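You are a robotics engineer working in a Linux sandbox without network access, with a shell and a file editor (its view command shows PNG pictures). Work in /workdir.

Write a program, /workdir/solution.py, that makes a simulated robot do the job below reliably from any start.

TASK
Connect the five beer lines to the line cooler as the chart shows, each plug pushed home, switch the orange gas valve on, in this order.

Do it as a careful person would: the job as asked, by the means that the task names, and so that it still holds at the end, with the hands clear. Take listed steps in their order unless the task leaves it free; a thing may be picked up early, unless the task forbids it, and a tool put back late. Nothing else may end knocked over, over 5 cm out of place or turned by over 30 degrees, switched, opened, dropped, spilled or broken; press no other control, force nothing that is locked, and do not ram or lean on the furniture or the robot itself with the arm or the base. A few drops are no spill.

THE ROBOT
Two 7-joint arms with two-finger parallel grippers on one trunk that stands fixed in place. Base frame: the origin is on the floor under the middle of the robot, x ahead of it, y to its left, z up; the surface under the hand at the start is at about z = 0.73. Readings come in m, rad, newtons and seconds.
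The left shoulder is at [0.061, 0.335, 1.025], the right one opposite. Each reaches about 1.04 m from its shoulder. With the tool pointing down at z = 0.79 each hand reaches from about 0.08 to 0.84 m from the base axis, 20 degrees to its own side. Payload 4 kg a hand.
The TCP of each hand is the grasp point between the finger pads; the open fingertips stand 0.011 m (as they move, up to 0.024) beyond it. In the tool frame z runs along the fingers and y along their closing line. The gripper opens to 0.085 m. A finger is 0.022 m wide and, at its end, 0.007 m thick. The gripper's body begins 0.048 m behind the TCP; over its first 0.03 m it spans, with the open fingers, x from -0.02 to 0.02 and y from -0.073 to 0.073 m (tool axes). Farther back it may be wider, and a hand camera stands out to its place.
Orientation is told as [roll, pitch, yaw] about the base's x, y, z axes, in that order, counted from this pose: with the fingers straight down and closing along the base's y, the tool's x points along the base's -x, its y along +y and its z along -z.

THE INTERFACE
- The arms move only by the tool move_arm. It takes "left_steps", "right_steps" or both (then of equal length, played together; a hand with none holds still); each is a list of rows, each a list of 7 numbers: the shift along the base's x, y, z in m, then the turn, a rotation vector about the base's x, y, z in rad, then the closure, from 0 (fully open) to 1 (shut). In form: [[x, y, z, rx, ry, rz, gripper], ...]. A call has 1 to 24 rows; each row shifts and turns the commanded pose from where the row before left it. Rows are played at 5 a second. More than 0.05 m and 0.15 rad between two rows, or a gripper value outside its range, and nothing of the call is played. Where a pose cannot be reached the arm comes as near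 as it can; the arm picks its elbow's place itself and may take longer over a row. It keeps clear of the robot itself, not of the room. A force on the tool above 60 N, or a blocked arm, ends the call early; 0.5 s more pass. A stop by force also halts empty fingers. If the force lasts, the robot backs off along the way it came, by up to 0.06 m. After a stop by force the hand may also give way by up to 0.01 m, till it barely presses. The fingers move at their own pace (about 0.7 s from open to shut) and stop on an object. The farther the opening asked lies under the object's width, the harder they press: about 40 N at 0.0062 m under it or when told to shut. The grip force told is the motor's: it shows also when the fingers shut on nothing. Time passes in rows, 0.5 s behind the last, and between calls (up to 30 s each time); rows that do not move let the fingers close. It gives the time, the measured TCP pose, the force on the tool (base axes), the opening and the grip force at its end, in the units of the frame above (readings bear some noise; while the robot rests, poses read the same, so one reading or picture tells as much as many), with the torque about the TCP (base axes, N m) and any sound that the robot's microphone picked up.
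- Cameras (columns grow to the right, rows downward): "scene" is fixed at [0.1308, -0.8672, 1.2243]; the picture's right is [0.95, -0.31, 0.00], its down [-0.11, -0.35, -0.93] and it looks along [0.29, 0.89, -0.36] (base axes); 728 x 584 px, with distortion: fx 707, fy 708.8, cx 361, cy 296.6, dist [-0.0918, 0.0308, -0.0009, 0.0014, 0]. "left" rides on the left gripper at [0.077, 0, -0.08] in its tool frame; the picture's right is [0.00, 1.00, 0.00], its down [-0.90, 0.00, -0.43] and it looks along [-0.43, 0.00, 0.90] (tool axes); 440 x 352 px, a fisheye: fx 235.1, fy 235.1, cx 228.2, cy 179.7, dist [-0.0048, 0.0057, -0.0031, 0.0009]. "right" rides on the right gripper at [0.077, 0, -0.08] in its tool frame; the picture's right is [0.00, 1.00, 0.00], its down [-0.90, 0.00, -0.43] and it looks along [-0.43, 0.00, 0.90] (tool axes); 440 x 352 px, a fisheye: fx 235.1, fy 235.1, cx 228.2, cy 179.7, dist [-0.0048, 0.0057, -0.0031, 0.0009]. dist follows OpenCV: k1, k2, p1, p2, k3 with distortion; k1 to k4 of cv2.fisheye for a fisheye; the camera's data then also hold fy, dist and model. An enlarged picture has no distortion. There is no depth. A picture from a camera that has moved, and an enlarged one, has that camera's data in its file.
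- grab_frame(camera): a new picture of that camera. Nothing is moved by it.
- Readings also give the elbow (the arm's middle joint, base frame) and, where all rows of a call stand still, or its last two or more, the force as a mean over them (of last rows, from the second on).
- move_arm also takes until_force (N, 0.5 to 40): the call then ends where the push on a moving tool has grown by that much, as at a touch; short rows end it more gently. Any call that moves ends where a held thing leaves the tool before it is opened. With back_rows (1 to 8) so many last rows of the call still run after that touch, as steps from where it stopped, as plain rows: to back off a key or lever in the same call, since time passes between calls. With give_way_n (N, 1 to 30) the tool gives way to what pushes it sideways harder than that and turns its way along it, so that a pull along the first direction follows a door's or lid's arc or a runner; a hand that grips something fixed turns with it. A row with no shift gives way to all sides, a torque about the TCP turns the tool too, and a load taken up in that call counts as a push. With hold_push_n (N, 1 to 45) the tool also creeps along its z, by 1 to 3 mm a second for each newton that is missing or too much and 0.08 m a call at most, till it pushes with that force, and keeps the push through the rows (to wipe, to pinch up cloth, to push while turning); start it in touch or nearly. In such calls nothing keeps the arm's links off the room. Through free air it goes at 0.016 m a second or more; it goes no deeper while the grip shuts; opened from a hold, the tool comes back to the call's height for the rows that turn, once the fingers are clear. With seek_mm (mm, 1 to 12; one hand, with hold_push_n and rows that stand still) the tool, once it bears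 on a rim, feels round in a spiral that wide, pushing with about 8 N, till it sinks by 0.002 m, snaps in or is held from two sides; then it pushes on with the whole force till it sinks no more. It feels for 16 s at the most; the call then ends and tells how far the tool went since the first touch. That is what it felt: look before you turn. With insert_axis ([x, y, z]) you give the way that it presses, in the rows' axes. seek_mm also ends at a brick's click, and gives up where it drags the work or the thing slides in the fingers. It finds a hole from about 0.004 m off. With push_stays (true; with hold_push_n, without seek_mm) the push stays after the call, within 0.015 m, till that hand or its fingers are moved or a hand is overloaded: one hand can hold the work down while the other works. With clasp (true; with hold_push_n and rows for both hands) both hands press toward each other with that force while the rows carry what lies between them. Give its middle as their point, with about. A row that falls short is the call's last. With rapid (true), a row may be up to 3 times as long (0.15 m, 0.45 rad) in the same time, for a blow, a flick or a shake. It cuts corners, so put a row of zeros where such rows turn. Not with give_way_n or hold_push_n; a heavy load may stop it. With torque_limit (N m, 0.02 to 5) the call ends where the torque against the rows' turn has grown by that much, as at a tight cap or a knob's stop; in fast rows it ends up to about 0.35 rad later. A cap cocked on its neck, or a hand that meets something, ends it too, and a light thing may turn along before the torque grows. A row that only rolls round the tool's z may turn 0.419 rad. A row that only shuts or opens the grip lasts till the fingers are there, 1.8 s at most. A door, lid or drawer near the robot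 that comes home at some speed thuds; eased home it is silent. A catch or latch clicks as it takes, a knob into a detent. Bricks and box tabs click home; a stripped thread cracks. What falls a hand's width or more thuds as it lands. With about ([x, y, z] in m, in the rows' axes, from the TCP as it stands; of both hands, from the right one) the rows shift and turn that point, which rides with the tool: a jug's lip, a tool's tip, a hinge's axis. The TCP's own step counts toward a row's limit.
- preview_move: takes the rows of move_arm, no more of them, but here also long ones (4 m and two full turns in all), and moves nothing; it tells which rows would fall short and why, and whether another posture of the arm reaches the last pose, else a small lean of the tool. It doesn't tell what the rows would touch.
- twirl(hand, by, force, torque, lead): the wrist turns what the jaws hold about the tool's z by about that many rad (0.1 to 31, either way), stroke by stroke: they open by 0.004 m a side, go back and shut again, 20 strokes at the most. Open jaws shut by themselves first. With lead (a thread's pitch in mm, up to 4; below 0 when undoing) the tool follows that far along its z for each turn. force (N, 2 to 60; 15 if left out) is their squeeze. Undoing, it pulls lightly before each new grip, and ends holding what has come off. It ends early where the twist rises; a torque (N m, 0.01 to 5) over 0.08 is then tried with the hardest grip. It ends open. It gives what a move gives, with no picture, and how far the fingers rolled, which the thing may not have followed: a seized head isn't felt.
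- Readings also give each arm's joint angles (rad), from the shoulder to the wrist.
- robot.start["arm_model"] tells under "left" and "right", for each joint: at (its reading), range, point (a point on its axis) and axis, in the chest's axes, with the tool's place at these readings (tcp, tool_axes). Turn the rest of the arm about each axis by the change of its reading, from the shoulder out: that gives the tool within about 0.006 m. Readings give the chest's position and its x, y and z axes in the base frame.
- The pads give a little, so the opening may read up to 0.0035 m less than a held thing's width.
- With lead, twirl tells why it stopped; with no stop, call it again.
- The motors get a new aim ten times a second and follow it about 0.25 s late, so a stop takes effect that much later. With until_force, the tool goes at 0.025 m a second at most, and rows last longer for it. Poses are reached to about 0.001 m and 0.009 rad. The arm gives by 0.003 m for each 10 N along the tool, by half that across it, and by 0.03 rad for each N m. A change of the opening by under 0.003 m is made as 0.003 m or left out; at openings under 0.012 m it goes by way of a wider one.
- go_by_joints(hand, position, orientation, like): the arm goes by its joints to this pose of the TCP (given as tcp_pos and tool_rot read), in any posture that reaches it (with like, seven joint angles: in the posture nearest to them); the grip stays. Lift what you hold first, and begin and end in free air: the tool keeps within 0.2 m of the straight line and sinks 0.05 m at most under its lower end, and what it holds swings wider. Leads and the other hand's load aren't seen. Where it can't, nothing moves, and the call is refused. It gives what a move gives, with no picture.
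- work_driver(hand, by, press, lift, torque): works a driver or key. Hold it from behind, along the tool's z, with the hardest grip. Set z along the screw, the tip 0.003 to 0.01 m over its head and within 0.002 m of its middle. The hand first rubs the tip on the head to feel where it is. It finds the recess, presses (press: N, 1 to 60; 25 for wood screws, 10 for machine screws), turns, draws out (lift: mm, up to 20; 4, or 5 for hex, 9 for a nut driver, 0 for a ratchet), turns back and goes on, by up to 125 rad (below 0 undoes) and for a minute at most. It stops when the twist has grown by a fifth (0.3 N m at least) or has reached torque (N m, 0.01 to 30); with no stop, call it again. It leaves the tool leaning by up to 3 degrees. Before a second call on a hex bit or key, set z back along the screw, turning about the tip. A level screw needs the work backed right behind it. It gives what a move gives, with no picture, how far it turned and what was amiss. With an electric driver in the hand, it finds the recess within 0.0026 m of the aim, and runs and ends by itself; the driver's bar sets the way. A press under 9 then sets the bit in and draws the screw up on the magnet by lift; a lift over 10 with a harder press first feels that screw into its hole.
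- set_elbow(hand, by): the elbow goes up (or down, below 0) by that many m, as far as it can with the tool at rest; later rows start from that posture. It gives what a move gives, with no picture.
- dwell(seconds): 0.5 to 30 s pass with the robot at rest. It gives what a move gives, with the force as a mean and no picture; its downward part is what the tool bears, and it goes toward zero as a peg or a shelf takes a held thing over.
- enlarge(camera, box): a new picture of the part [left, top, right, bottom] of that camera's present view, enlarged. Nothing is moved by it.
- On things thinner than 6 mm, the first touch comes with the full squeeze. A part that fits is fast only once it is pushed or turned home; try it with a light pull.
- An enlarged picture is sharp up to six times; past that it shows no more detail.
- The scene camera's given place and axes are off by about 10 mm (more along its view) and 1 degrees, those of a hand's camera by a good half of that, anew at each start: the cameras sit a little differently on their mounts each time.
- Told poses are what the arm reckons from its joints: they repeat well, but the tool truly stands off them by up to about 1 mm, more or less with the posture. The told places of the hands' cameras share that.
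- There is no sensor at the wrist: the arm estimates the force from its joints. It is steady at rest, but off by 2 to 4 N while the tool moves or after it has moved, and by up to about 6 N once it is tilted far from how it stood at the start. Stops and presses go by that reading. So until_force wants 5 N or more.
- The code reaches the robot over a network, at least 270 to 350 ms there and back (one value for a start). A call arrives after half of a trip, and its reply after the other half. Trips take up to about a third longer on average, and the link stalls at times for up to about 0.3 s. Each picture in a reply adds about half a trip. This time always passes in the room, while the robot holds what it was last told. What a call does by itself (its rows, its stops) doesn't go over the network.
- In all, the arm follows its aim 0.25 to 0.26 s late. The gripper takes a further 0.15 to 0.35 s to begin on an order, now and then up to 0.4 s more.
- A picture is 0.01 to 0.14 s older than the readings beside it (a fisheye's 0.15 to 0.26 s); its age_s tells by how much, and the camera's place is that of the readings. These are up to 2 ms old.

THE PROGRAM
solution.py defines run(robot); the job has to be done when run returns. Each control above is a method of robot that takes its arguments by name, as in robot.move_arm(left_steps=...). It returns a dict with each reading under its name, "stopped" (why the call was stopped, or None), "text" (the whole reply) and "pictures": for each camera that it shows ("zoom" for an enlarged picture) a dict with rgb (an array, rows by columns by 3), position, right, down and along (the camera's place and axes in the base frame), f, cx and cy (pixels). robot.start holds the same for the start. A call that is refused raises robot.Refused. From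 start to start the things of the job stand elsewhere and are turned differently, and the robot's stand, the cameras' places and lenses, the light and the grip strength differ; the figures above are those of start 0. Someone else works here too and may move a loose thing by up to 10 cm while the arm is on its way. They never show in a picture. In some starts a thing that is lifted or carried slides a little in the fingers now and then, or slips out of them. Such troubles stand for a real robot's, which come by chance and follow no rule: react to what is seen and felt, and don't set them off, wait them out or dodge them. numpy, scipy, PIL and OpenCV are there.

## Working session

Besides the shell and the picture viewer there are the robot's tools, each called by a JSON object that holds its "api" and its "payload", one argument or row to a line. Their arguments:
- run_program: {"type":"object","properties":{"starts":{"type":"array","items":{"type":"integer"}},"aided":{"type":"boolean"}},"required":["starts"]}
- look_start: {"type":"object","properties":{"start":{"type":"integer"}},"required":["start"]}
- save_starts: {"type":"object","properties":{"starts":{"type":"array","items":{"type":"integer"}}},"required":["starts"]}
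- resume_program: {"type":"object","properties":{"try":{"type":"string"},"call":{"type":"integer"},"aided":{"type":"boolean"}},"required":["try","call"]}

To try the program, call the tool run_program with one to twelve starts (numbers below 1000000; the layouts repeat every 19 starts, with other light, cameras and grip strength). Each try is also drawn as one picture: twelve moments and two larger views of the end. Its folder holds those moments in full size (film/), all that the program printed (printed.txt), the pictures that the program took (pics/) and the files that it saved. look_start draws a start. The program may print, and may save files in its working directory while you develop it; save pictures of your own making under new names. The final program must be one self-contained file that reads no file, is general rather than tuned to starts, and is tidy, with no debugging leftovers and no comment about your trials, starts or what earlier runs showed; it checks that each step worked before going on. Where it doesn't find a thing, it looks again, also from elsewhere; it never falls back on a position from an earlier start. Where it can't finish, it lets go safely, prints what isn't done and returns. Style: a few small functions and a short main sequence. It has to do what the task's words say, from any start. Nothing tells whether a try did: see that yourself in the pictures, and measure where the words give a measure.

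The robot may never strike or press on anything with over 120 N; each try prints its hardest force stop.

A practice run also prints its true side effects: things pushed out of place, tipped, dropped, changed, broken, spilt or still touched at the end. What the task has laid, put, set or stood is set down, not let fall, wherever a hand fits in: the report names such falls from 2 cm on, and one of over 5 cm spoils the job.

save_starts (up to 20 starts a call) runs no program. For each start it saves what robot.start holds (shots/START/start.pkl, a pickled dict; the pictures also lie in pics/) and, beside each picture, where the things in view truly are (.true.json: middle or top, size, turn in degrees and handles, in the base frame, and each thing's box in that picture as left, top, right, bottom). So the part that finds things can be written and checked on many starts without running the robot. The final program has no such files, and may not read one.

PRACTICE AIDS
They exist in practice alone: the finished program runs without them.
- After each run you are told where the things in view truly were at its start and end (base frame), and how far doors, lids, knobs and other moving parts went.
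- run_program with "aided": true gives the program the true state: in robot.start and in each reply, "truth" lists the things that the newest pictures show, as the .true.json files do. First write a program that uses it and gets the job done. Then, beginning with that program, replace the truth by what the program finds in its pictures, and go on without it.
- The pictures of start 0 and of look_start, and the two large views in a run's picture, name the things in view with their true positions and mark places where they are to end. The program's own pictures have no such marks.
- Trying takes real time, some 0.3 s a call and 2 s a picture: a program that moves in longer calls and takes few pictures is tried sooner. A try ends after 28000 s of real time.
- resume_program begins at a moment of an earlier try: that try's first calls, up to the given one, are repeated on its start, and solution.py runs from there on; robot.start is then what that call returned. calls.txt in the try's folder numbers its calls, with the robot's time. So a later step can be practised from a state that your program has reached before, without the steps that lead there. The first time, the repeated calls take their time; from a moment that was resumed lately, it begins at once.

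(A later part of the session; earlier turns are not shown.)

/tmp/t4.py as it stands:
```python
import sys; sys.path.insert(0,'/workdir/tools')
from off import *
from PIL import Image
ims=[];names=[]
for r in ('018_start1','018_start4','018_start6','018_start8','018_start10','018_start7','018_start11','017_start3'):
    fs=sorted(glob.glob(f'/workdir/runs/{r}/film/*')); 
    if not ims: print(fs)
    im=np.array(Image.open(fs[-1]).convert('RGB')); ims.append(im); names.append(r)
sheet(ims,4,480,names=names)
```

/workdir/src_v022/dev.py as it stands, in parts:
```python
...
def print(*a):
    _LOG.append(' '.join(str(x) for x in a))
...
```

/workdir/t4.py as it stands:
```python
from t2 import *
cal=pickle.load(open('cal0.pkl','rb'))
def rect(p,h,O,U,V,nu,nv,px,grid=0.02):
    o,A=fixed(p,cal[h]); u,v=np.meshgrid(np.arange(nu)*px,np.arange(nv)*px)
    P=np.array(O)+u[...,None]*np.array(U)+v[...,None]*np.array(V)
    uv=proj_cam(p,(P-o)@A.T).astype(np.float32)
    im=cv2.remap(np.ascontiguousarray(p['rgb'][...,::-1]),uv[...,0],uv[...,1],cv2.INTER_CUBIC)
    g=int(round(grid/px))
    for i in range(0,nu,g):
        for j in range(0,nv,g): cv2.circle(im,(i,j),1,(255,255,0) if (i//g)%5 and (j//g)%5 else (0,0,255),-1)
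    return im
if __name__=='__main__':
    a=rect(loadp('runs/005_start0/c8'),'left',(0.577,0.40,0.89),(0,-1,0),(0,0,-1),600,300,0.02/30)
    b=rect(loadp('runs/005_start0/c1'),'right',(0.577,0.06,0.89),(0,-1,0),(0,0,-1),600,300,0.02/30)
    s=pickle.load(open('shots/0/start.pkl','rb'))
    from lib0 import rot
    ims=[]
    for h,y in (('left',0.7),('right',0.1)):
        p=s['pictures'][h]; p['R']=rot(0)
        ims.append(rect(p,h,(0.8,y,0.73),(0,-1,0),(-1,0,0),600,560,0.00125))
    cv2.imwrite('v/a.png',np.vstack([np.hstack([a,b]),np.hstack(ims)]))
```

```bash
cd /workdir; python3 /tmp/t6.py
```

```text
blue cooler first
   014_start18  #2 1st(1) 9/9@58                                 2nd(4) 2/11@67 2/5@45 2/5@45 3/2@31
   014_start3   #2 1st(1) 7/6@90                                 2nd(3) 1/7@-88 1/7@91 3/5@41
   014_start5   #4 1st(1) 10/8@87                                2nd(1) 12/-2@115
   017_start18  #2 1st(1) 9/9@58                                 2nd(4) 3/10@68 2/6@58 2/1@43 5/-11@-17
   017_start2   #3 1st(2) 4/13@108 9/20@113                      2nd(1) 12/22@69
   017_start3   #2 1st(1) 7/7@87                                 2nd(2) 2/6@54 5/-9@-10
   018_start1   #4 1st(2) -1/21@107 14/15@146                    2nd(1) 17/15@126
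   018_start10  #4 1st(2) 0/22@112 15/15@146                     2nd(1) 18/12@176
   018_start11  #3 1st(1) 7/10@95                                2nd(4) 2/10@81 2/16@43 5/9@43 4/5@8
   018_start4   #3 1st(2) -0/17@78 11/16@106                     2nd(1) 11/20@64
   018_start6   #4 1st(5) 2/18@95 4/18@81 2/18@95                2nd(1) 4/16@49
   018_start7   #4 1st(1) 5/19@94                                2nd(4) 9/21@34 7/16@24 7/16@24 7/25@29
   018_start8   #4 1st(1) 0/20@77                                2nd(4) 3/15@56 3/17@15 -- 16/21@108
   018_start9   #3 1st(2) 8/8@91 23/2@128                        2nd(16) 4/11@88 -- 1/11@75 2/9@-114 2/9@-120
blue rail first
   019_start13  #3 1st(2) 0/19@102 9/17@118                      2nd(1) 13/7@94
   019_start14  #3 1st(2) 0/17@80 9/16@106                       2nd(1) 15/7@100
   019_start18  #3 1st(4) 6/-3@106 7/-2@98 4/1@110               2nd(2) 3/5@75 11/4@102
   019_start6   #3 1st(4) 2/18@93 4/18@82 2/18@97                2nd(1) 16/16@103
   019_start9   #3 1st(2) 3/10@97 6/20@100                       2nd(1) 16/5@114
   020_start0   #3 1st(1) 10/5@76                                2nd(1) 11/6@64
   020_start12  #4 1st(1) 10/19@74                               2nd(1) 14/6@75
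   020_start13  #4 1st(3) 0/18@101 4/18@107 8/14@114             2nd(1) 12/6@92
   020_start14  #3 1st(2) 0/17@88 10/14@105                      2nd(1) 15/7@99
   020_start15  #2 1st(1) 8/4@102                                2nd(1) 6/1@79
   020_start16  #2 1st(2) 7/12@75 4/7@65                         2nd(1) 10/1@62
   020_start17  #3 1st(2) 1/19@115 13/13@132                     2nd(1) 15/6@105
   022_start11  #2 1st(2) 3/9@91 11/21@93                        2nd(1) 10/1@67
   022_start17  #4 1st(2) 1/19@115 13/13@133                     2nd(1) 14/9@95
   022_start18  #2 1st(1) 6/6@58                                 2nd(1) 10/5@46
   022_start3   #2 1st(1) 7/7@87                                 2nd(1) 6/0@68
   022_start5   #4 1st(8) 13/4@-90 9/-34@158 9/-32@-176          2nd(3) 9/-39@179 13/-42@145 17/-44@-168
   022_start7   #4 1st(1) 5/19@94                                2nd(2) 13/8@73 13/8@74
   022_start9   #2 1st(1) 8/8@94                                 2nd(1) 8/-2@51
green cooler first
   014_start11  #1 1st(12) 10/-22@93 7/-23@84 11/-22@93           2nd(1) 18/-24@-88
   014_start18  #1 1st(1) 11/-26@68                              2nd(1) 4/-24@-32
   014_start3   #1 1st(4) 13/-25@96 9/-23@15 13/-11@36           2nd(1) 9/-5@52
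   014_start5   #1 1st(4) 6/-22@99 6/-22@99 7/-22@100            2nd(1) 3/-21@40
   014_start7   #1 1st(2) 10/-29@65 11/-29@71                    2nd(12) 5/-26@-32 5/-17@26 5/-16@16 2/-34@-66 2/-34@-66
   017_start11  #1 1st(1) 11/-20@54                              2nd(16) 8/-22@61 15/-41@-76 15/-41@-75 15/-41@-73 14/-41@-72
   017_start18  #1 1st(1) 11/-26@68                              2nd(1) 4/-24@-29
   017_start2   #1 1st(1) 9/-26@126                              2nd(2) 9/-13@166 19/-5@170
   017_start3   #1 1st(1) 14/-25@96                              2nd(2) 10/-23@44 5/-25@-24
   017_start7   #1 1st(1) 10/-29@65                              2nd(2) 5/-26@-34 9/-26@-48
   018_start1   #1 1st(1) 8/-20@82                               2nd(1) 3/-21@34
   018_start10  #1 1st(1) 9/-23@62                               2nd(1) 3/-24@-3
   018_start11  #1 1st(1) 11/-20@54                              2nd(2) 8/-22@60 3/-24@15
   018_start4   #1 1st(1) 9/-31@78                               2nd(1) 6/-31@-45
   018_start6   #1 1st(2) 6/-24@95 13/-29@91                     2nd(1) 3/-23@2
   018_start7   #1 1st(1) 10/-29@64                              2nd(2) 5/-26@-36 9/-26@-51
   018_start8   #1 1st(1) 11/-30@96                              2nd(1) 7/-29@-31
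   018_start9   #1 1st(1) 7/-18@99                               2nd(2) 3/-15@74 3/-22@24
   019_start14  #1 1st(1) 9/-30@95                               2nd(1) 5/-27@-20
   019_start16  #0 1st(1) 7/-24@91                               2nd(2) 2/-22@64 3/-30@-20
   019_start17  #1 1st(1) 11/-24@119                             2nd(1) 3/-22@28
   019_start18  #1 1st(1) 11/-26@68                              2nd(1) 4/-24@-33
   019_start6   #1 1st(2) 6/-24@95 13/-29@92                     2nd(1) 3/-24@1
   019_start8   #1 1st(1) 11/-30@96                              2nd(1) 7/-29@-31
   019_start9   #1 1st(1) 7/-18@99                               2nd(2) 3/-15@75 3/-23@20
   020_start0   #1 1st(1) 7/-23@79                               2nd(1) 6/-22@-38
   020_start12  #1 1st(1) 10/-19@76                              2nd(2) 2/-19@18 10/-19@13
   020_start13  #1 1st(1) 7/-21@102                              2nd(1) 3/-18@-21
   020_start14  #1 1st(1) 9/-30@95                               2nd(1) 5/-27@-20
   020_start15  #1 1st(1) 13/-24@85                              2nd(1) 9/-23@51
   020_start16  #1 1st(2) 7/-24@91 13/-23@101                    2nd(2) 3/-24@14 9/-24@-31
   020_start17  #1 1st(1) 11/-24@119                             2nd(1) 3/-23@26
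   020_start5   #1 1st(1) 6/-22@99                               2nd(2) 2/-20@48 3/-20@14
   020_start9   #1 1st(1) 7/-18@99                               2nd(3) 2/-15@66 1/-19@42 6/-28@-10
   022_start11  #1 1st(1) 11/-20@56                              2nd(2) 7/-22@45 5/-21@-17
   022_start17  #1 1st(1) 11/-24@119                             2nd(1) 2/-14@48
   022_start18  #1 1st(1) 11/-26@74                              2nd(1) 3/-19@-4
   022_start3   #1 1st(1) 13/-25@95                              2nd(1) 9/-20@82
   022_start5   #1 1st(1) 6/-22@99                               2nd(2) -0/-17@42 5/-16@7
   022_start7   #1 1st(1) 10/-29@64                              2nd(2) 5/-21@-2 3/-21@-25
   022_start9   #1 1st(1) 7/-18@100                              2nd(3) 2/-15@65 2/-19@42 9/-14@92
purple cooler first
   014_start18  #4 1st(1) 15/15@81                               2nd(12) 13/16@69 13/16@70 8/-42@-101 13/-41@-108 12/-41@-44
   014_start3   #3 1st(1) 12/11@70                               2nd(10) 16/14@63 17/13@59 19/12@52 16/8@46 19/8@52
   014_start5   #3 1st(1) 14/15@79                               2nd(1) 10/18@82
   017_start18  #4 1st(3) 13/16@79 15/16@73 13/17@80             2nd(2) 17/20@56 19/14@61
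   017_start2   #2 1st(2) 18/8@66 18/3@76                        2nd(3) 19/11@67 8/7@15 8/7@67
   017_start3   #3 1st(1) 12/12@78                               2nd(2) 16/12@64 12/8@49
   017_start7   #2 1st(1) 13/7@110                               2nd(1) 18/10@86
   018_start1   #3 1st(1) 11/20@112                              2nd(2) 14/24@51 10/20@50
   018_start10  #2 1st(1) 13/14@92                               2nd(2) 17/13@74 14/-41@-92
   018_start11  #2 1st(1) 21/3@127                               2nd(2) 11/7@81 18/-40@-153
   018_start4   #2 1st(1) 13/13@111                              2nd(1) 16/12@90
   018_start6   #2 1st(1) 7/14@67                                2nd(5) 16/15@58 12/11@43 11/7@30 11/7@30 12/6@34
   018_start7   #2 1st(1) 13/7@110                               2nd(1) 18/10@85
   018_start8   #3 1st(1) 8/16@79                                2nd(2) 11/18@43 9/12@41
   020_start0   #2 1st(1) 12/8@106                               2nd(1) 15/9@89
   020_start12  #3 1st(1) 15/21@67                               2nd(1) 13/19@64
   020_start13  #3 1st(1) 17/16@96                               2nd(1) 18/24@60
   020_start14  #2 1st(1) 12/15@107                              2nd(2) 16/9@88 13/4@112
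   020_start15  #3 1st(1) 13/9@88                                2nd(4) 16/10@69 18/0@50 20/-6@44 22/-11@46
   020_start16  #4 1st(1) 8/13@50                                2nd(1) 14/13@58
   020_start17  #2 1st(1) 13/13@71                               2nd(2) 16/13@22 11/25@30
   022_start11  #3 1st(2) 14/-16@112 16/-17@112                  2nd(2) 12/7@94 11/7@85
   022_start17  #3 1st(1) 13/13@71                               2nd(1) 15/17@49
   022_start18  #4 1st(1) 13/16@78                               2nd(2) 18/20@66 21/15@108
   022_start3   #4 1st(1) 12/11@78                               2nd(1) 15/14@68
   022_start5   #3 1st(1) 15/16@88                               2nd(3) 11/15@82 7/-46@-116 10/-46@-50
   022_start7   #3 1st(1) 13/6@115                               2nd(1) 17/8@92
purple rail first
   019_start13  #1 1st(1) 17/16@92                               2nd(2) 15/2@81 15/-1@96
   019_start14  #2 1st(1) 12/16@107                              2nd(2) 16/1@101 13/-9@121
   019_start17  #2 1st(1) 13/13@71                               2nd(16) -- -- -- -- --
   019_start18  #2 1st(1) 13/16@80                               2nd(3) 20/1@92 10/-3@87 10/-3@86
   019_start6   #2 1st(1) 7/14@67                                2nd(1) 19/2@77
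   019_start8   #2 1st(1) 7/17@68                                2nd(1) 12/-4@69
   019_start9   #2 1st(2) 5/20@117 14/19@128                     2nd(1) 20/-5@130
   022_start9   #4 1st(1) 8/19@117                               2nd(2) 4/-1@6 5/-2@2
red cooler first
   014_start0   #0 1st(1) 20/-30@57                              2nd(1) 18/-37@-69
   014_start11  #0 1st(1) 28/-31@163                             2nd(2) 20/-29@-46 12/-38@-58
   014_start18  #0 1st(1) 22/-32@120                             2nd(1) 14/-23@-8
   014_start3   #0 1st(1) 23/-19@102                             2nd(2) 19/-18@101 10/-29@-26
   014_start5   #0 1st(1) 21/-23@74                              2nd(1) 3/-11@18
   014_start7   #0 1st(1) 23/-33@102                             2nd(2) 14/-29@-53 15/-35@-75
   017_start11  #0 1st(1) 28/-31@163                             2nd(1) 22/-33@-25
   017_start18  #0 1st(1) 22/-32@120                             2nd(1) 14/-23@-10
   017_start2   #0 1st(1) 20/-30@151                             2nd(1) 9/-20@-71
   017_start3   #0 1st(1) 23/-19@103                             2nd(2) 20/-17@43 19/-24@-46
   017_start7   #0 1st(1) 23/-33@102                             2nd(1) 14/-29@-53
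   018_start1   #0 1st(1) 19/-29@84                              2nd(1) 2/-14@5
   018_start10  #0 1st(1) 23/-20@66                              2nd(1) 21/-32@-74
   018_start11  #0 1st(1) 28/-31@163                             2nd(1) 22/-33@-26
   018_start4   #0 1st(1) 24/-26@95                              2nd(1) 11/-11@77
   018_start6   #0 1st(1) 20/-25@113                             2nd(1) 3/-12@15
   018_start7   #0 1st(1) 23/-33@102                             2nd(1) 16/-30@-68
   018_start8   #0 1st(1) 23/-31@96                              2nd(2) 17/-11@94 18/-14@53
   018_start9   #0 1st(1) 20/-28@110                             2nd(1) 9/-15@29
   019_start13  #0 1st(1) 19/-24@104                             2nd(1) 14/-26@-20
   019_start14  #0 1st(1) 22/-19@102                             2nd(1) 19/-28@-63
   019_start17  #0 1st(1) 25/-16@70                              2nd(1) 22/-27@-78
   019_start18  #0 1st(1) 22/-31@120                             2nd(1) 13/-22@-5
   019_start6   #0 1st(1) 20/-25@113                             2nd(1) 3/-12@14
   019_start8   #0 1st(1) 23/-31@96                              2nd(2) 17/-12@99 18/-14@64
   019_start9   #0 1st(1) 20/-28@110                             2nd(1) 9/-15@29
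   020_start0   #0 1st(1) 20/-30@57                              2nd(1) 18/-36@-68
   020_start12  #0 1st(1) 25/-21@96                              2nd(1) 23/-33@-75
   020_start13  #0 1st(1) 19/-24@104                             2nd(1) 14/-26@-21
   020_start14  #0 1st(1) 22/-19@102                             2nd(1) 19/-28@-63
   020_start15  #0 1st(1) 21/-32@96                              2nd(1) 16/-31@-64
   020_start16  #0 1st(1) 20/-17@69                              2nd(1) 13/-23@-41
   020_start17  #0 1st(1) 25/-16@70                              2nd(1) 21/-28@-77
   020_start5   #0 1st(1) 21/-23@75                              2nd(2) 3/-11@18 4/-15@-4
   020_start9   #0 1st(1) 20/-29@110                             2nd(1) 10/-17@26
   022_start11  #0 1st(1) 28/-31@163                             2nd(2) -- 23/3@131
   022_start17  #0 1st(1) 25/-16@70                              2nd(1) 4/-16@-24
   022_start18  #0 1st(1) 22/-32@120                             2nd(2) 12/-22@-25 14/-21@-36
   022_start2   #0 1st(1) 20/-30@151                             2nd(4) -- -- 17/3@117 15/-1@109
   022_start3   #0 1st(1) 23/-19@103                             2nd(1) 10/-13@35
   022_start5   #0 1st(1) 21/-23@75                              2nd(1) 3/-12@14
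   022_start7   #0 1st(1) 23/-33@102                             2nd(1) 14/-24@-54
   022_start9   #0 1st(1) 20/-28@110                             2nd(1) 9/-15@25
yellow cooler first
   014_start18  #3 1st(2) 24/10@115 24/10@115                    2nd(1) 22/14@124
   014_start3   #4 1st(1) 19/3@106                               2nd(1) 14/5@143
   014_start5   #2 1st(1) 23/11@146                              2nd(2) 21/20@76 16/24@73
   017_start18  #3 1st(1) 22/12@92                               2nd(1) 26/12@131
   017_start2   #4 1st(2) 21/16@58 10/9@34                       2nd(2) 24/19@68 11/12@71
   017_start3   #4 1st(1) 16/6@110                               2nd(1) 23/6@121
   017_start7   #3 1st(1) 21/14@91                               2nd(16) 26/18@84 26/18@84 26/18@84 26/18@84 26/18@84
   018_start1   #2 1st(1) 24/4@74                                2nd(1) 10/0@58
   018_start10  #3 1st(1) 20/-6@112                              2nd(1) 22/-38@-90
   018_start11  #4 1st(1) 12/22@100                              2nd(1) 15/27@50
   018_start4   #4 1st(1) 17/23@106                              2nd(1) 19/27@89
   018_start6   #3 1st(1) 19/12@105                              2nd(1) 23/11@107
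   018_start7   #3 1st(1) 21/14@91                               2nd(2) 25/18@80 20/15@86
   018_start8   #2 1st(1) 18/6@101                               2nd(1) 11/9@95
   018_start9   #2 1st(1) 19/6@69                                2nd(2) 24/18@77 21/14@77
   019_start8   #3 1st(4) 24/-2@117 24/-2@115 26/-2@113          2nd(16) -- -- -- -- --
   020_start0   #4 1st(1) 19/22@115                              2nd(1) 22/30@88
   020_start12  #2 1st(1) 22/4@108                               2nd(2) 11/5@87 9/-1@18
   020_start13  #2 1st(1) 23/8@88                                2nd(2) 17/10@102 6/9@55
   020_start14  #4 1st(1) 17/22@86                               2nd(1) 20/31@68
   020_start15  #4 1st(1) 9/24@103                               2nd(1) 10/25@88
   020_start16  #3 1st(1) 20/16@99                               2nd(1) 25/19@92
   020_start5   #2 1st(1) 21/13@123                              2nd(16) -- -- -- -- --
   020_start9   #2 1st(1) 20/7@64                                2nd(16) -- -- -- -- --
   022_start11  #4 1st(1) 10/9@85                                2nd(1) 15/14@65
   022_start17  #2 1st(1) 20/21@119                              2nd(1) 23/19@79
   022_start18  #3 1st(1) 21/12@101                              2nd(1) 27/13@133
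   022_start3   #3 1st(1) 16/22@115                              2nd(1) 19/27@84
   022_start5   #2 1st(1) 21/13@124                              2nd(8) -- 23/12@114 21/6@75 21/2@75 23/-1@86
   022_start7   #2 1st(1) 21/14@91                               2nd(2) 24/17@82 21/15@82
   022_start9   #3 1st(1) 18/10@66                               2nd(3) 22/17@72 23/16@92 21/8@92
yellow rail first
   019_start13  #2 1st(1) 24/6@83                                2nd(6) 6/-1@56 5/-2@60 5/-0@65 3/-2@54 5/-1@55
   019_start14  #4 1st(1) 17/22@86                               2nd(1) 25/14@92
   019_start18  #4 1st(3) 25/-4@122 21/-5@108 22/-5@120          2nd(1) 29/-6@158
   019_start6   #4 1st(5) 15/8@93 13/9@87 15/7@115               2nd(1) 8/2@76
```

```bash
cd /workdir/src; cat ../tools/ed.py; python3 - <<'EOF'
import sys; sys.path.insert(0,'/workdir/tools')
from ed import *
import inspect
print(inspect.getsource(sub)); print(inspect.getsource(replace_def))
EOF
cat ../tools/digest.py; cat ../tools/lint.py; cat m_resume.py; cat ../tools/resume.py
```

```text
import re
def sub(path, old, new, count=1):
    s = open(path).read()
    assert s.count(old) >= 1, (path, old[:60])
    open(path, 'w').write(s.replace(old, new, count))
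def replace_def(path, name, new):
    s = open(path).read()
    m = re.search(r'^def ' + name + r'\(.*?(?=^def |^class |^# -----|^[A-Z]\w* = |\Z)', s, re.S | re.M)
    assert m, name
    tail = '\n\n\n' if m.end() < len(s) else '\n'
    open(path, 'w').write(s[:m.start()] + (new.strip('\n') + tail if new else '') + s[m.end():])
def sub(path, old, new, count=1):
    s = open(path).read()
    assert s.count(old) >= 1, (path, old[:60])
    open(path, 'w').write(s.replace(old, new, count))

def replace_def(path, name, new):
    s = open(path).read()
    m = re.search(r'^def ' + name + r'\(.*?(?=^def |^class |^# -----|^[A-Z]\w* = |\Z)', s, re.S | re.M)
    assert m, name
    tail = '\n\n\n' if m.end() < len(s) else '\n'
    open(path, 'w').write(s[:m.start()] + (new.strip('\n') + tail if new else '') + s[m.end():])

"""digest.py RUN [from view] [to view]: one line per attempt."""
import sys,re
run=sys.argv[1]; lo=int(sys.argv[2]) if len(sys.argv)>2 else 0; hi=int(sys.argv[3]) if len(sys.argv)>3 else 999
out=[];cur='';n=0;nf=0
def flush():
    global cur
    if cur and lo<=n<=hi: print(cur)
    cur=''
for l in open(f'/workdir/runs/{run}/log.txt'):
    l=l.rstrip()
    if m:=re.match(r'  PIC v(\d+)_(\w+) call (\d+)',l): n=int(m[1]); call=m[3]; nf+=m[2]=='find_plug'; continue
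    if l.startswith('==='): flush(); cur=re.sub(r'\[ ?[\d.]+ +([-\d.]+).*',lambda m:m[1][:5],l); flush()
    elif m:=re.match(r'  find_plug -> \[(.*?)\] yaw (\S+) rise \S+ ?(?:err \[(.*?)\] tilt (\S+))?',l):
        flush(); p=[float(x) for x in m[1].split()]; e=[round(float(x)) for x in (m[3] or '').split()]
        cur=f' v{n}/c{call}{"("+str(nf)+" looks)" if nf>1 else ""} {p[0]:.3f},{p[1]:.3f} y{m[2]}'+(f' ERR{e} t{m[4]}' if e and max(map(abs,e))>3 else ''); nf=0
    elif l.startswith('  find_plug -> None'): flush(); cur=f' v{n}/c{call} NOTFOUND'; nf=0
    elif l.startswith('  close_in -> None'): cur+=' CI-None'
    elif l.startswith('HOLD'): cur+=' '+re.sub(r'(\.\d\d)\d+',r'\1',re.sub(r' +',' ',l))
    elif (m:=re.match(r'HOLE .* (\S+)$',l)) and m[1]!='0': cur+=' tipped'+m[1]
    elif m:=re.match(r'  close_in -> \[(.*?)\] yaw (\S+) rise (\S+) ?(?:err \[(.*?)\] tilt \S+)? grasp \[(.*?)\]',l):
        e=[round(float(x)) for x in (m[4] or '').split()]; z=float(m[1].split()[2])
        cur+=f' ci'+(f' z+{1000*z-737.5:.0f}' if z>0.74 else '')+(f' r{m[3]}' if abs(float(m[3]))>3 else '')+(f' ERR{e}' if e and max(map(abs,e))>2 else '')+(f' flip{m[5].split()[2]}' if float(m[5].split()[2])<0 else '')
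    elif m:=re.match(r'WAYS \[\((.*?)\)',l): cur+=' w('+m[1].replace(' ','').replace('0.0,','0,')+')'
    elif l.startswith('PULL'): cur+=' PULL['+re.sub(r'(\.\d\d)\d+',r'\1',re.sub(r' +',' ',l.split('[')[-1]))
    elif l.startswith('  seize -> False'): cur+=' SEIZE-F'
    elif m:=re.match(r'SLID \[(.*?)\] ?(?:err \[(.*?)\])?',l):
        d=[round(float(x)) for x in m[1].split()]; e=[round(float(x)) for x in (m[2] or '').split()]
        cur+=' h'+(f'{d}' if max(map(abs,d))>1 else '')+(f'ERR{e}' if e and max(map(abs,e))>2 else '')
    elif l.startswith('  measure_held -> None'): cur+='-None'
    elif l.startswith('RIM'): cur+=' '+re.sub(r' +',' ',l)
    elif m:=re.match(r'PUSHED \[ *(\S+).* (\w+)$',l): cur+=f' push{m[1]} {m[2]}'
    elif l.startswith(('FAILED','SUCCESS','REFUSED','Not done','LEFT','LAG','NOTE')): flush(); print(l)
    elif m:=re.match(r'HOME (\w+) \[(.*?)\] (.*)',l): cur+=f' {m[1][:3]}{float(m[2].split()[0]):+.1f}'+(m[3] if float(re.findall(r'[\d.]+',m[3])[0])>0.1 else '')
    elif m:=re.match(r'   m\d+ \S+ (\w+) (\w) n(\d+) .* F \[.*?\] (\S+) sw',l):
        if m[1]=='seize' and m[3]=='3' and not 0.014<float(m[4])<0.0155: cur+=f' gap{1000*float(m[4]):.0f}'
        if (h:=re.search(r'heard: ([a-z, ]+)',l)) and h[1].strip()!='snap': cur+=f' HEARD({h[1].strip()} in {m[1]})'
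        if 'left the tool' in l: cur+=f' LOST({m[1]})'
        elif 'stopped in' in l and m[1] not in ('enter',): cur+=f' STOP({m[1]})'
        if m[1]=='lay_down' and 'LAY' not in cur[-40:]: cur+=' LAY'
        if m[1]=='rearrange' and n>20: cur+=' ~'
        if 'out of reach' in l: cur+=f' REACH({m[1]})'
flush()
import sys,dis,builtins,ast,re
p=sys.argv[1] if len(sys.argv)>1 else '/workdir/solution.py'
src=open(p).read(); code=compile(src,p,'exec')
defined={i.argval for i in dis.get_instructions(code) if i.opname in('STORE_NAME','STORE_GLOBAL')}; used=set()
def walk(c):
    for i in dis.get_instructions(c):
        if i.opname in('LOAD_GLOBAL','LOAD_NAME'):
            used.add(i.argval)
            if i.opname=='LOAD_GLOBAL' and i.argval not in defined and not hasattr(builtins,i.argval): print('undefined',i.argval,c.co_name)
    for k in c.co_consts:
        if hasattr(k,'co_code'): walk(k)
walk(code); print('unused',sorted(x for x in defined-used if not x.startswith('_')))


def run(robot):
    import base64
    s, model, pics = _pk.loads(base64.b64decode("gASVbw0AAAAAAAB9lCiMBHJvd3OUXZQojBZudW1weS5fY29yZS5tdWx0aWFycmF5lIwMX3JlY29uc3RydWN0lJOUjAVudW1weZSMB25kYXJyYXmUk5RLAIWUQwFilIeUUpQoSwFLA4WUaAaMBWR0eXBllJOUjAJmOJSJiIeUUpQoSwOMATyUTk5OSv////9K/////0sAdJRiiUMYbBZQQy6C3j/IHE7bUnrIP1Pc8Lhmo+g/lHSUYmgDjAZzY2FsYXKUk5RoD4wCZjiUiYiHlFKUKEsDaBNOTk5K/////0r/////SwB0lGJDCN4laMPit3i/lIaUUpRHP6mZmZmZmZqHlGgFaAhLAIWUaAqHlFKUKEsBSwOFlGgSiUMYaAPGEAGC3j+TZl0AoBXDv8YAdO+nqeg/lHSUYmgYaBtDCFXHd1EMRXi/lIaUUpRHP664UeuFHriHlGWMCGZpeHR1cmVzlF2UKGgFaAhLAIWUaAqHlFKUKEsBSwOFlGgSiUMYgPm3ItDa1z+kaiDgAw7Xv6plC2T9T+g/lHSUYmgFaAhLAIWUaAqHlFKUKEsBSwNLA4aUaBKJQ0hLFxfsUJOAPzBl/U+7/++/AAAAAAAAAAAwZf1Pu//vP24XF+xQk4A/AAAAAAAAAAAAAAAAAAAAAAAAAAAAAAAAAAAAAAAA8D+UdJRiaAVoCEsAhZRoCoeUUpQoSwFLA4WUaBKJQxg730+Nl26iP/p+arx0k4g/WDm0yHa+nz+UdJRih5RoBWgISwCFlGgKh5RSlChLAUsDhZRoEolDGKpalm9UPuM/op8+clx64D/GHtFhVCbqP5R0lGJoBWgISwCFlGgKh5RSlChLAUsDSwOGlGgSiUNIxo4JFE+k2T9FDNwUwnvVv+44LQw8SOs/pKBwz8xR7b9o0JyJfqnDv4eq/L8dsNc/kwPFo3WWez/1wpJ9yb3tv96cTUd/nde/lHSUYmgFaAhLAIWUaAqHlFKUKEsBSwOFlGgSiUMYi2zn+6nxwj8AAAAAAADAP1pkO99Pjac/lHSUYoeUZYwGZmlsbGVklF2UKIlLA4wDcmVklIeUiUsBjAZ5ZWxsb3eUh5SJSwSMBWdyZWVulIeUiGgYaA+MAmk4lImIh5RSlChLA2gTTk5OSv////9K/////0sAdJRiQwgBAAAAAAAAAJSGlFKUaFWHlIhoGGhdQwgDAAAAAAAAAJSGlFKUaFmHlGWMCXNob3VsZGVyc5RdlChoBWgISwCFlGgKh5RSlChLAUsDhZRoEolDGLByaJHtfK8/Ne84RUdy1T9mZmZmZmbwP5R0lGJoBWg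ISwCFlGgKh5RSlChLAUsDhZRoEolDGMl2vp8aL60/1xLyQc9m1b9mZmZmZmbwP5R0lGJljAZtb3VudHOUXZQoaAVoCEsAhZRoCoeUUpQoSwFLBoWUaBKJQzDMKhj0t0V+PwK1Qbwo0Wc/3pgaTyzjYr+u0I+cAiNtP5TRv10C+1A/G/r3NwMYVT+UdJRiaAVoCEsAhZRoCoeUUpQoSwFLBoWUaBKJQzARnwGvTXNkPx3dTNjmjWY/PYa1Kd9HZ792+cKlJAw/vz7+TCSCaUQ/lO8jk/NLD7+UdJRiZYwFdmFsdmWUaAVoCEsAhZRoCoeUUpQoSwFLA4WUaBKJQxj/lI5dw9fXPyPTNrXVhti/oI5n879F6T+UdJRiaBhoG0MIhMWzmtQA+T+UhpRSlIaUjAlsYXN0X3NlZW6UfZQoaFdoBWgISwCFlGgKh5RSlChLAUsDhZRoEolDGApsFZSry9A/vPxfFlPW0D+Bl47jSZznP5R0lGKMBGJsdWWUaAVoCEsAhZRoCoeUUpQoSwFLA4WUaBKJQxgvuLGe1GLZP83E67QVC9E/gZeO40mc5z+UdJRijAZwdXJwbGWUaAVoCEsAhZRoCoeUUpQoSwFLA4WUaBKJQxi2iUVmiX/aP3hnflrtsNg/gZeO40mc5z+UdJRiaFVoBWgISwCFlGgKh5RSlChLAUsDhZRoEolDGApvFlWBF9g/EslOByDrkj+Bl47jSZznP5R0lGJoWWgFaAhLAIWUaAqHlFKUKEsBSwOFlGgSiUMYbV4k43Ff2j9nkRvPdu21v4GXjuNJnOc/lHSUYnV1fZQojARsZWZ0lH2UKIwCYXSUXZQoRz/QB19v0h/zRz/VAt4A0bcXR7/YqebutwJgRz/zY3Ns3yZsRz+/dGiHqNZNRz/6AQYk3S8bR0AERP9DQZ4wZYwFcmFuZ2WUXZQoXZQoR8AIb0SRKYiQR0AIb0SRKYiQZV2UKEfAAZfG+9Jz1kdAAZfG+9Jz1mVdlChHwAhvRJEpiJBHQAhvRJEpiJBlXZQoRz+h37k4m1IAR0AEPu9eyAx0ZV2UKEfACG9EkSmIkEdACG9EkSmIkGVdlChHwABWGRFI/aBHQABWGRFI/aBlXZQoR8AIb0SRKYiQR0AIb0SRKYiQZWWMBXBvaW50lF2UKF2UKEc/rrhR64UeuEc/1R64UeuFH0e/wG9pRGc4HWVdlChHP69itq59Vm1HP9Vz6rNnoPlHAAAAAAAAAABlXZQoRz/Adfb9If8uRz/Uxj8UEgW8Rz/JfBvaURnOZV2UKEc/yGjbi6xxDUc/013MY/FBIEc/2YraufVZtGVdlChHP9bi6xxDLKVHP8bL+xW1c+tHP9pKjBVMmF9lXZQoRz/cbCJoCdSVRz++B19v0h/zRz/apkwvg3tKZV2UKEc/3Gjbi6xxDUc/vg3tKIznBEc/z987ZFocrGVljARheGlzlF2UKF2UKEcAAAAAAAAAAEcAAAAAAAAAAEe/8AAAAAAAAGVdlChHP8+7L+xW1dBHP+8AaNuLrHFHAAAAAAAAAABlXZQoRz/T/lyR0U48R7+0euFHrhR7Rz/uSowVTJhfZV2UKEc/4mF8G9pRGkc/6edsi0OVgUe/vwb2lEZzgmVdlChHP+ot4A0bcXZHv+JSvTw2ETRHP6sImgJ1JUZlXZQoRz/iWUr08NhFRz/qN7SiM5wPRz9TqSowVTJhZV2UKEe/RvAGjbi6x0c/XyEtdzGPxUe/8AAAAAAAAGVljAZzbGlkZXOUXZQoiYmJiYmJiWWMA3RjcJRdlChHP9xnOB19v0hHP74hllK9PDZHP7tdzGPxQSBljAl0b29sX2F4ZXOUXZQoXZQoR7/wAAAAAAAARz9m8AaNuLrHRz9G8AaNuLrHZV2UKEc/ZvAGjbi6x0c/8AAAAAAAAEc/XyEtdzGPxWVdlChHv0bwBo24usdHP18hLXcxj8VHv/AAAAAAAABlZXWMBXJpZ2h0lH2UKGizXZQoR7/klK9PDYRNRz/jews5GSZCR7/2rlNlAeJYRz/2/PgNwzciRz/jPZqVQhwERz/5fYBeXzDoR0ADUqhDgIhRZWi1XZQoXZQoR8AIb0SRKYiQR0AIb0SRKYiQZV2UKEfAAZfG+9Jz1kdAAZfG+9Jz1mVdlChHwAhvRJEpiJBHQAhvRJEpiJBlXZQoRz+h37k4m1IAR0AEPu9eyAx0ZV2UKEfACG9EkSmIkEdACG9EkSmIkGVdlChHwABWGRFI/aBHQABWGRFI/aBlXZQoR8AIb0SRKYiQR0AIb0SRKYiQZWVovl2UKF2UKEc/rrhR64UeuEe/1R64UeuFH0e/wG9pRGc4HWVdlChHP60U47zTWoZHv9VlK9PDYRNHAAAAAAAAAABlXZQoRz/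DGPxQSBbwR7/aV6eGwiaBRz/GF8G9pRGdZV2UKEc/zvnbItDlYEe/3rULDye7MEc/1lK9PDYRNGVdlChHP9k8NhE0BOpHv9Wc4HX2/SJHP9bcXWOIZZVlXZQoRz/eTC+De0ojR7/RG3F1jiGWRz/XA6+36Q/5ZV2UKEc/3kwvg3tKI0e/0RgqmTC+Dkc/yJoCdSVGC2VlaMddlChdlChHAAAAAAAAAABHAAAAAAAAAABHP/AAAAAAAABlXZQoRz/jML4N7SiNRz/pmz0HyEteRwAAAAAAAAAAZV2UKEe/3Ur08NhE0Ec/1fO2RaHKwUe/6j/lyR0U5GVdlChHv+HTw2ETQE9HP+N4A0bcXWRHP+IWHk92X9llXZQoR7/n7sv7FbV0R7/lOpKjBVMmR7+Xp4bCJoCdZV2UKEe/5Tw2ETQE6kc/5/BvaURnOEe/M6kqMFUyYWVdlChHv0o24uscQy1Hvyo24uscQy1HP/AAAAAAAABlZWjQXZQoiYmJiYmJiWVo0l2UKEc/3k3S8an750e/0RgqmTC+Dkc/qaa1Cw8nu2Vo1F2UKF2UKEe/8AAAAAAAAEc/Q6kqMFUyYUe/Sjbi6xxDLWVdlChHP0OpKjBVMmFHP/AAAAAAAABHPyo24uscQy1lXZQoRz9KNuLrHEMtRz8qNuLrHEMtR7/wAAAAAAAAZWV1dX2UKIwEbGVmdJR9lCiMAWaUR0BtYzMzMzMzjAJjeJRHQGyGZmZmZmaMAmN5lEdAZnZmZmZmZowFc2hhcGWUTWABTbgBSwOHlHWMBXJpZ2h0lH2UKGj9R0BtYzMzMzMzaP5HQGyGZmZmZmZo/0dAZnZmZmZmZmoAAQAATWABTbgBSwOHlHV1h5Qu"))
    robot.start.update(arm_model=model, pictures={h: dict(p, rgb=np.zeros(p['shape'])) for h, p in pics.items()})
    robot.start.setdefault('chest position', [0, 0, 1.0247])
    c = cell = Cell(robot)
    c.cooler, c.rail = [Row(*r) for r in s['rows']]; c.fixtures = [Box(*b) for b in s['fixtures']]
    c.filled = {Socket(c.rail if r else c.cooler, n, col) for r, n, col in s['filled']}; c.last_seen = s['last_seen']; c.valve = Valve(*s['valve'])
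    for h, m, sh in zip(c.hands, s['mounts'], s['shoulders']): h.mount = m; h.shoulder = sh
    c.left.opening = WIDE_GAP; park(cell)
    lines = {col: (Socket(c.cooler, p, col), Socket(c.rail, i, col)) for i, (col, p) in enumerate(zip(COLOURS, (1, 3, 0, 4, 2)))}
    try:
        half = [col for col in lines if sum(x in c.filled for x in lines[col]) == 1]
        for col in half:
            for x in lines[col]:
                if x not in c.filled: print('=== SOCKET', col, x.hole); connect(cell, x)
        if 1 > 1:
            connect_lines(cell, {col: l for col, l in lines.items() if l[0] not in c.filled})
            check_lines(cell, lines); switch_on(cell)
        print('SUCCESS')
    except CannotFinish as e:
        print('FAILED', e)
    unwind(cell); cell.travel(cell.left, ready(cell.left))
"""resume.py RUNDIR VIEWNUM [sockets to do]: builds a solution.py that goes on from the moment of that view."""
import sys,glob,pickle,re,os,subprocess,base64,numpy as np
run,n=sys.argv[1],int(sys.argv[2]); count=int(sys.argv[3]) if len(sys.argv)>3 else 99
f=glob.glob(f'/workdir/runs/{run}/v{n:03d}_*')[0]; d=pickle.load(open(f,'rb'))
k=int(run.split('start')[1]); p=f'/workdir/runs/{run}/start_info.pkl'
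S=pickle.load(open(p if os.path.exists(p) else f'/workdir/shots/{k%19}/start.pkl','rb'))
pics={h:dict(f=S['pictures'][h]['f'],cx=S['pictures'][h]['cx'],cy=S['pictures'][h]['cy'],shape=S['pictures'][h].get('shape') or S['pictures'][h]['rgb'].shape) for h in ('left','right')}
blob=base64.b64encode(pickle.dumps((d['cell'],S['arm_model'],pics))).decode()
open('/workdir/src/m_resume.py','w').write(f'''

def run(robot):
    import base64
    s, model, pics = _pk.loads(base64.b64decode("{blob}"))
    robot.start.update(arm_model=model, pictures={{h: dict(p, rgb=np.zeros(p['shape'])) for h, p in pics.items()}})
    robot.start.setdefault('chest position', [0, 0, 1.0247])
    c = cell = Cell(robot)
    c.cooler, c.rail = [Row(*r) for r in s['rows']]; c.fixtures = [Box(*b) for b in s['fixtures']]
    c.filled = {{Socket(c.rail if r else c.cooler, n, col) for r, n, col in s['filled']}}; c.last_seen = s['last_seen']; c.valve = Valve(*s['valve'])
    for h, m, sh in zip(c.hands, s['mounts'], s['shoulders']): h.mount = m; h.shoulder = sh
    c.left.opening = WIDE_GAP; park(cell)
    lines = {{col: (Socket(c.cooler, p, col), Socket(c.rail, i, col)) for i, (col, p) in enumerate(zip(COLOURS, (1, 3, 0, 4, 2)))}}
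    try:
        half = [col for col in lines if sum(x in c.filled for x in lines[col]) == 1]
        for col in half:
            for x in lines[col]:
                if x not in c.filled: print('=== SOCKET', col, x.hole); connect(cell, x)
        if {count} > 1:
            connect_lines(cell, {{col: l for col, l in lines.items() if l[0] not in c.filled}})
            check_lines(cell, lines); switch_on(cell)
        print('SUCCESS')
    except CannotFinish as e:
        print('FAILED', e)
    unwind(cell); cell.travel(cell.left, ready(cell.left))
''')
subprocess.run(['sh','/workdir/src/build.sh','m_resume.py'])
print([l for l in open(f'/workdir/runs/{run}/log.txt') if f'PIC v{n:03d}_' in l])
```

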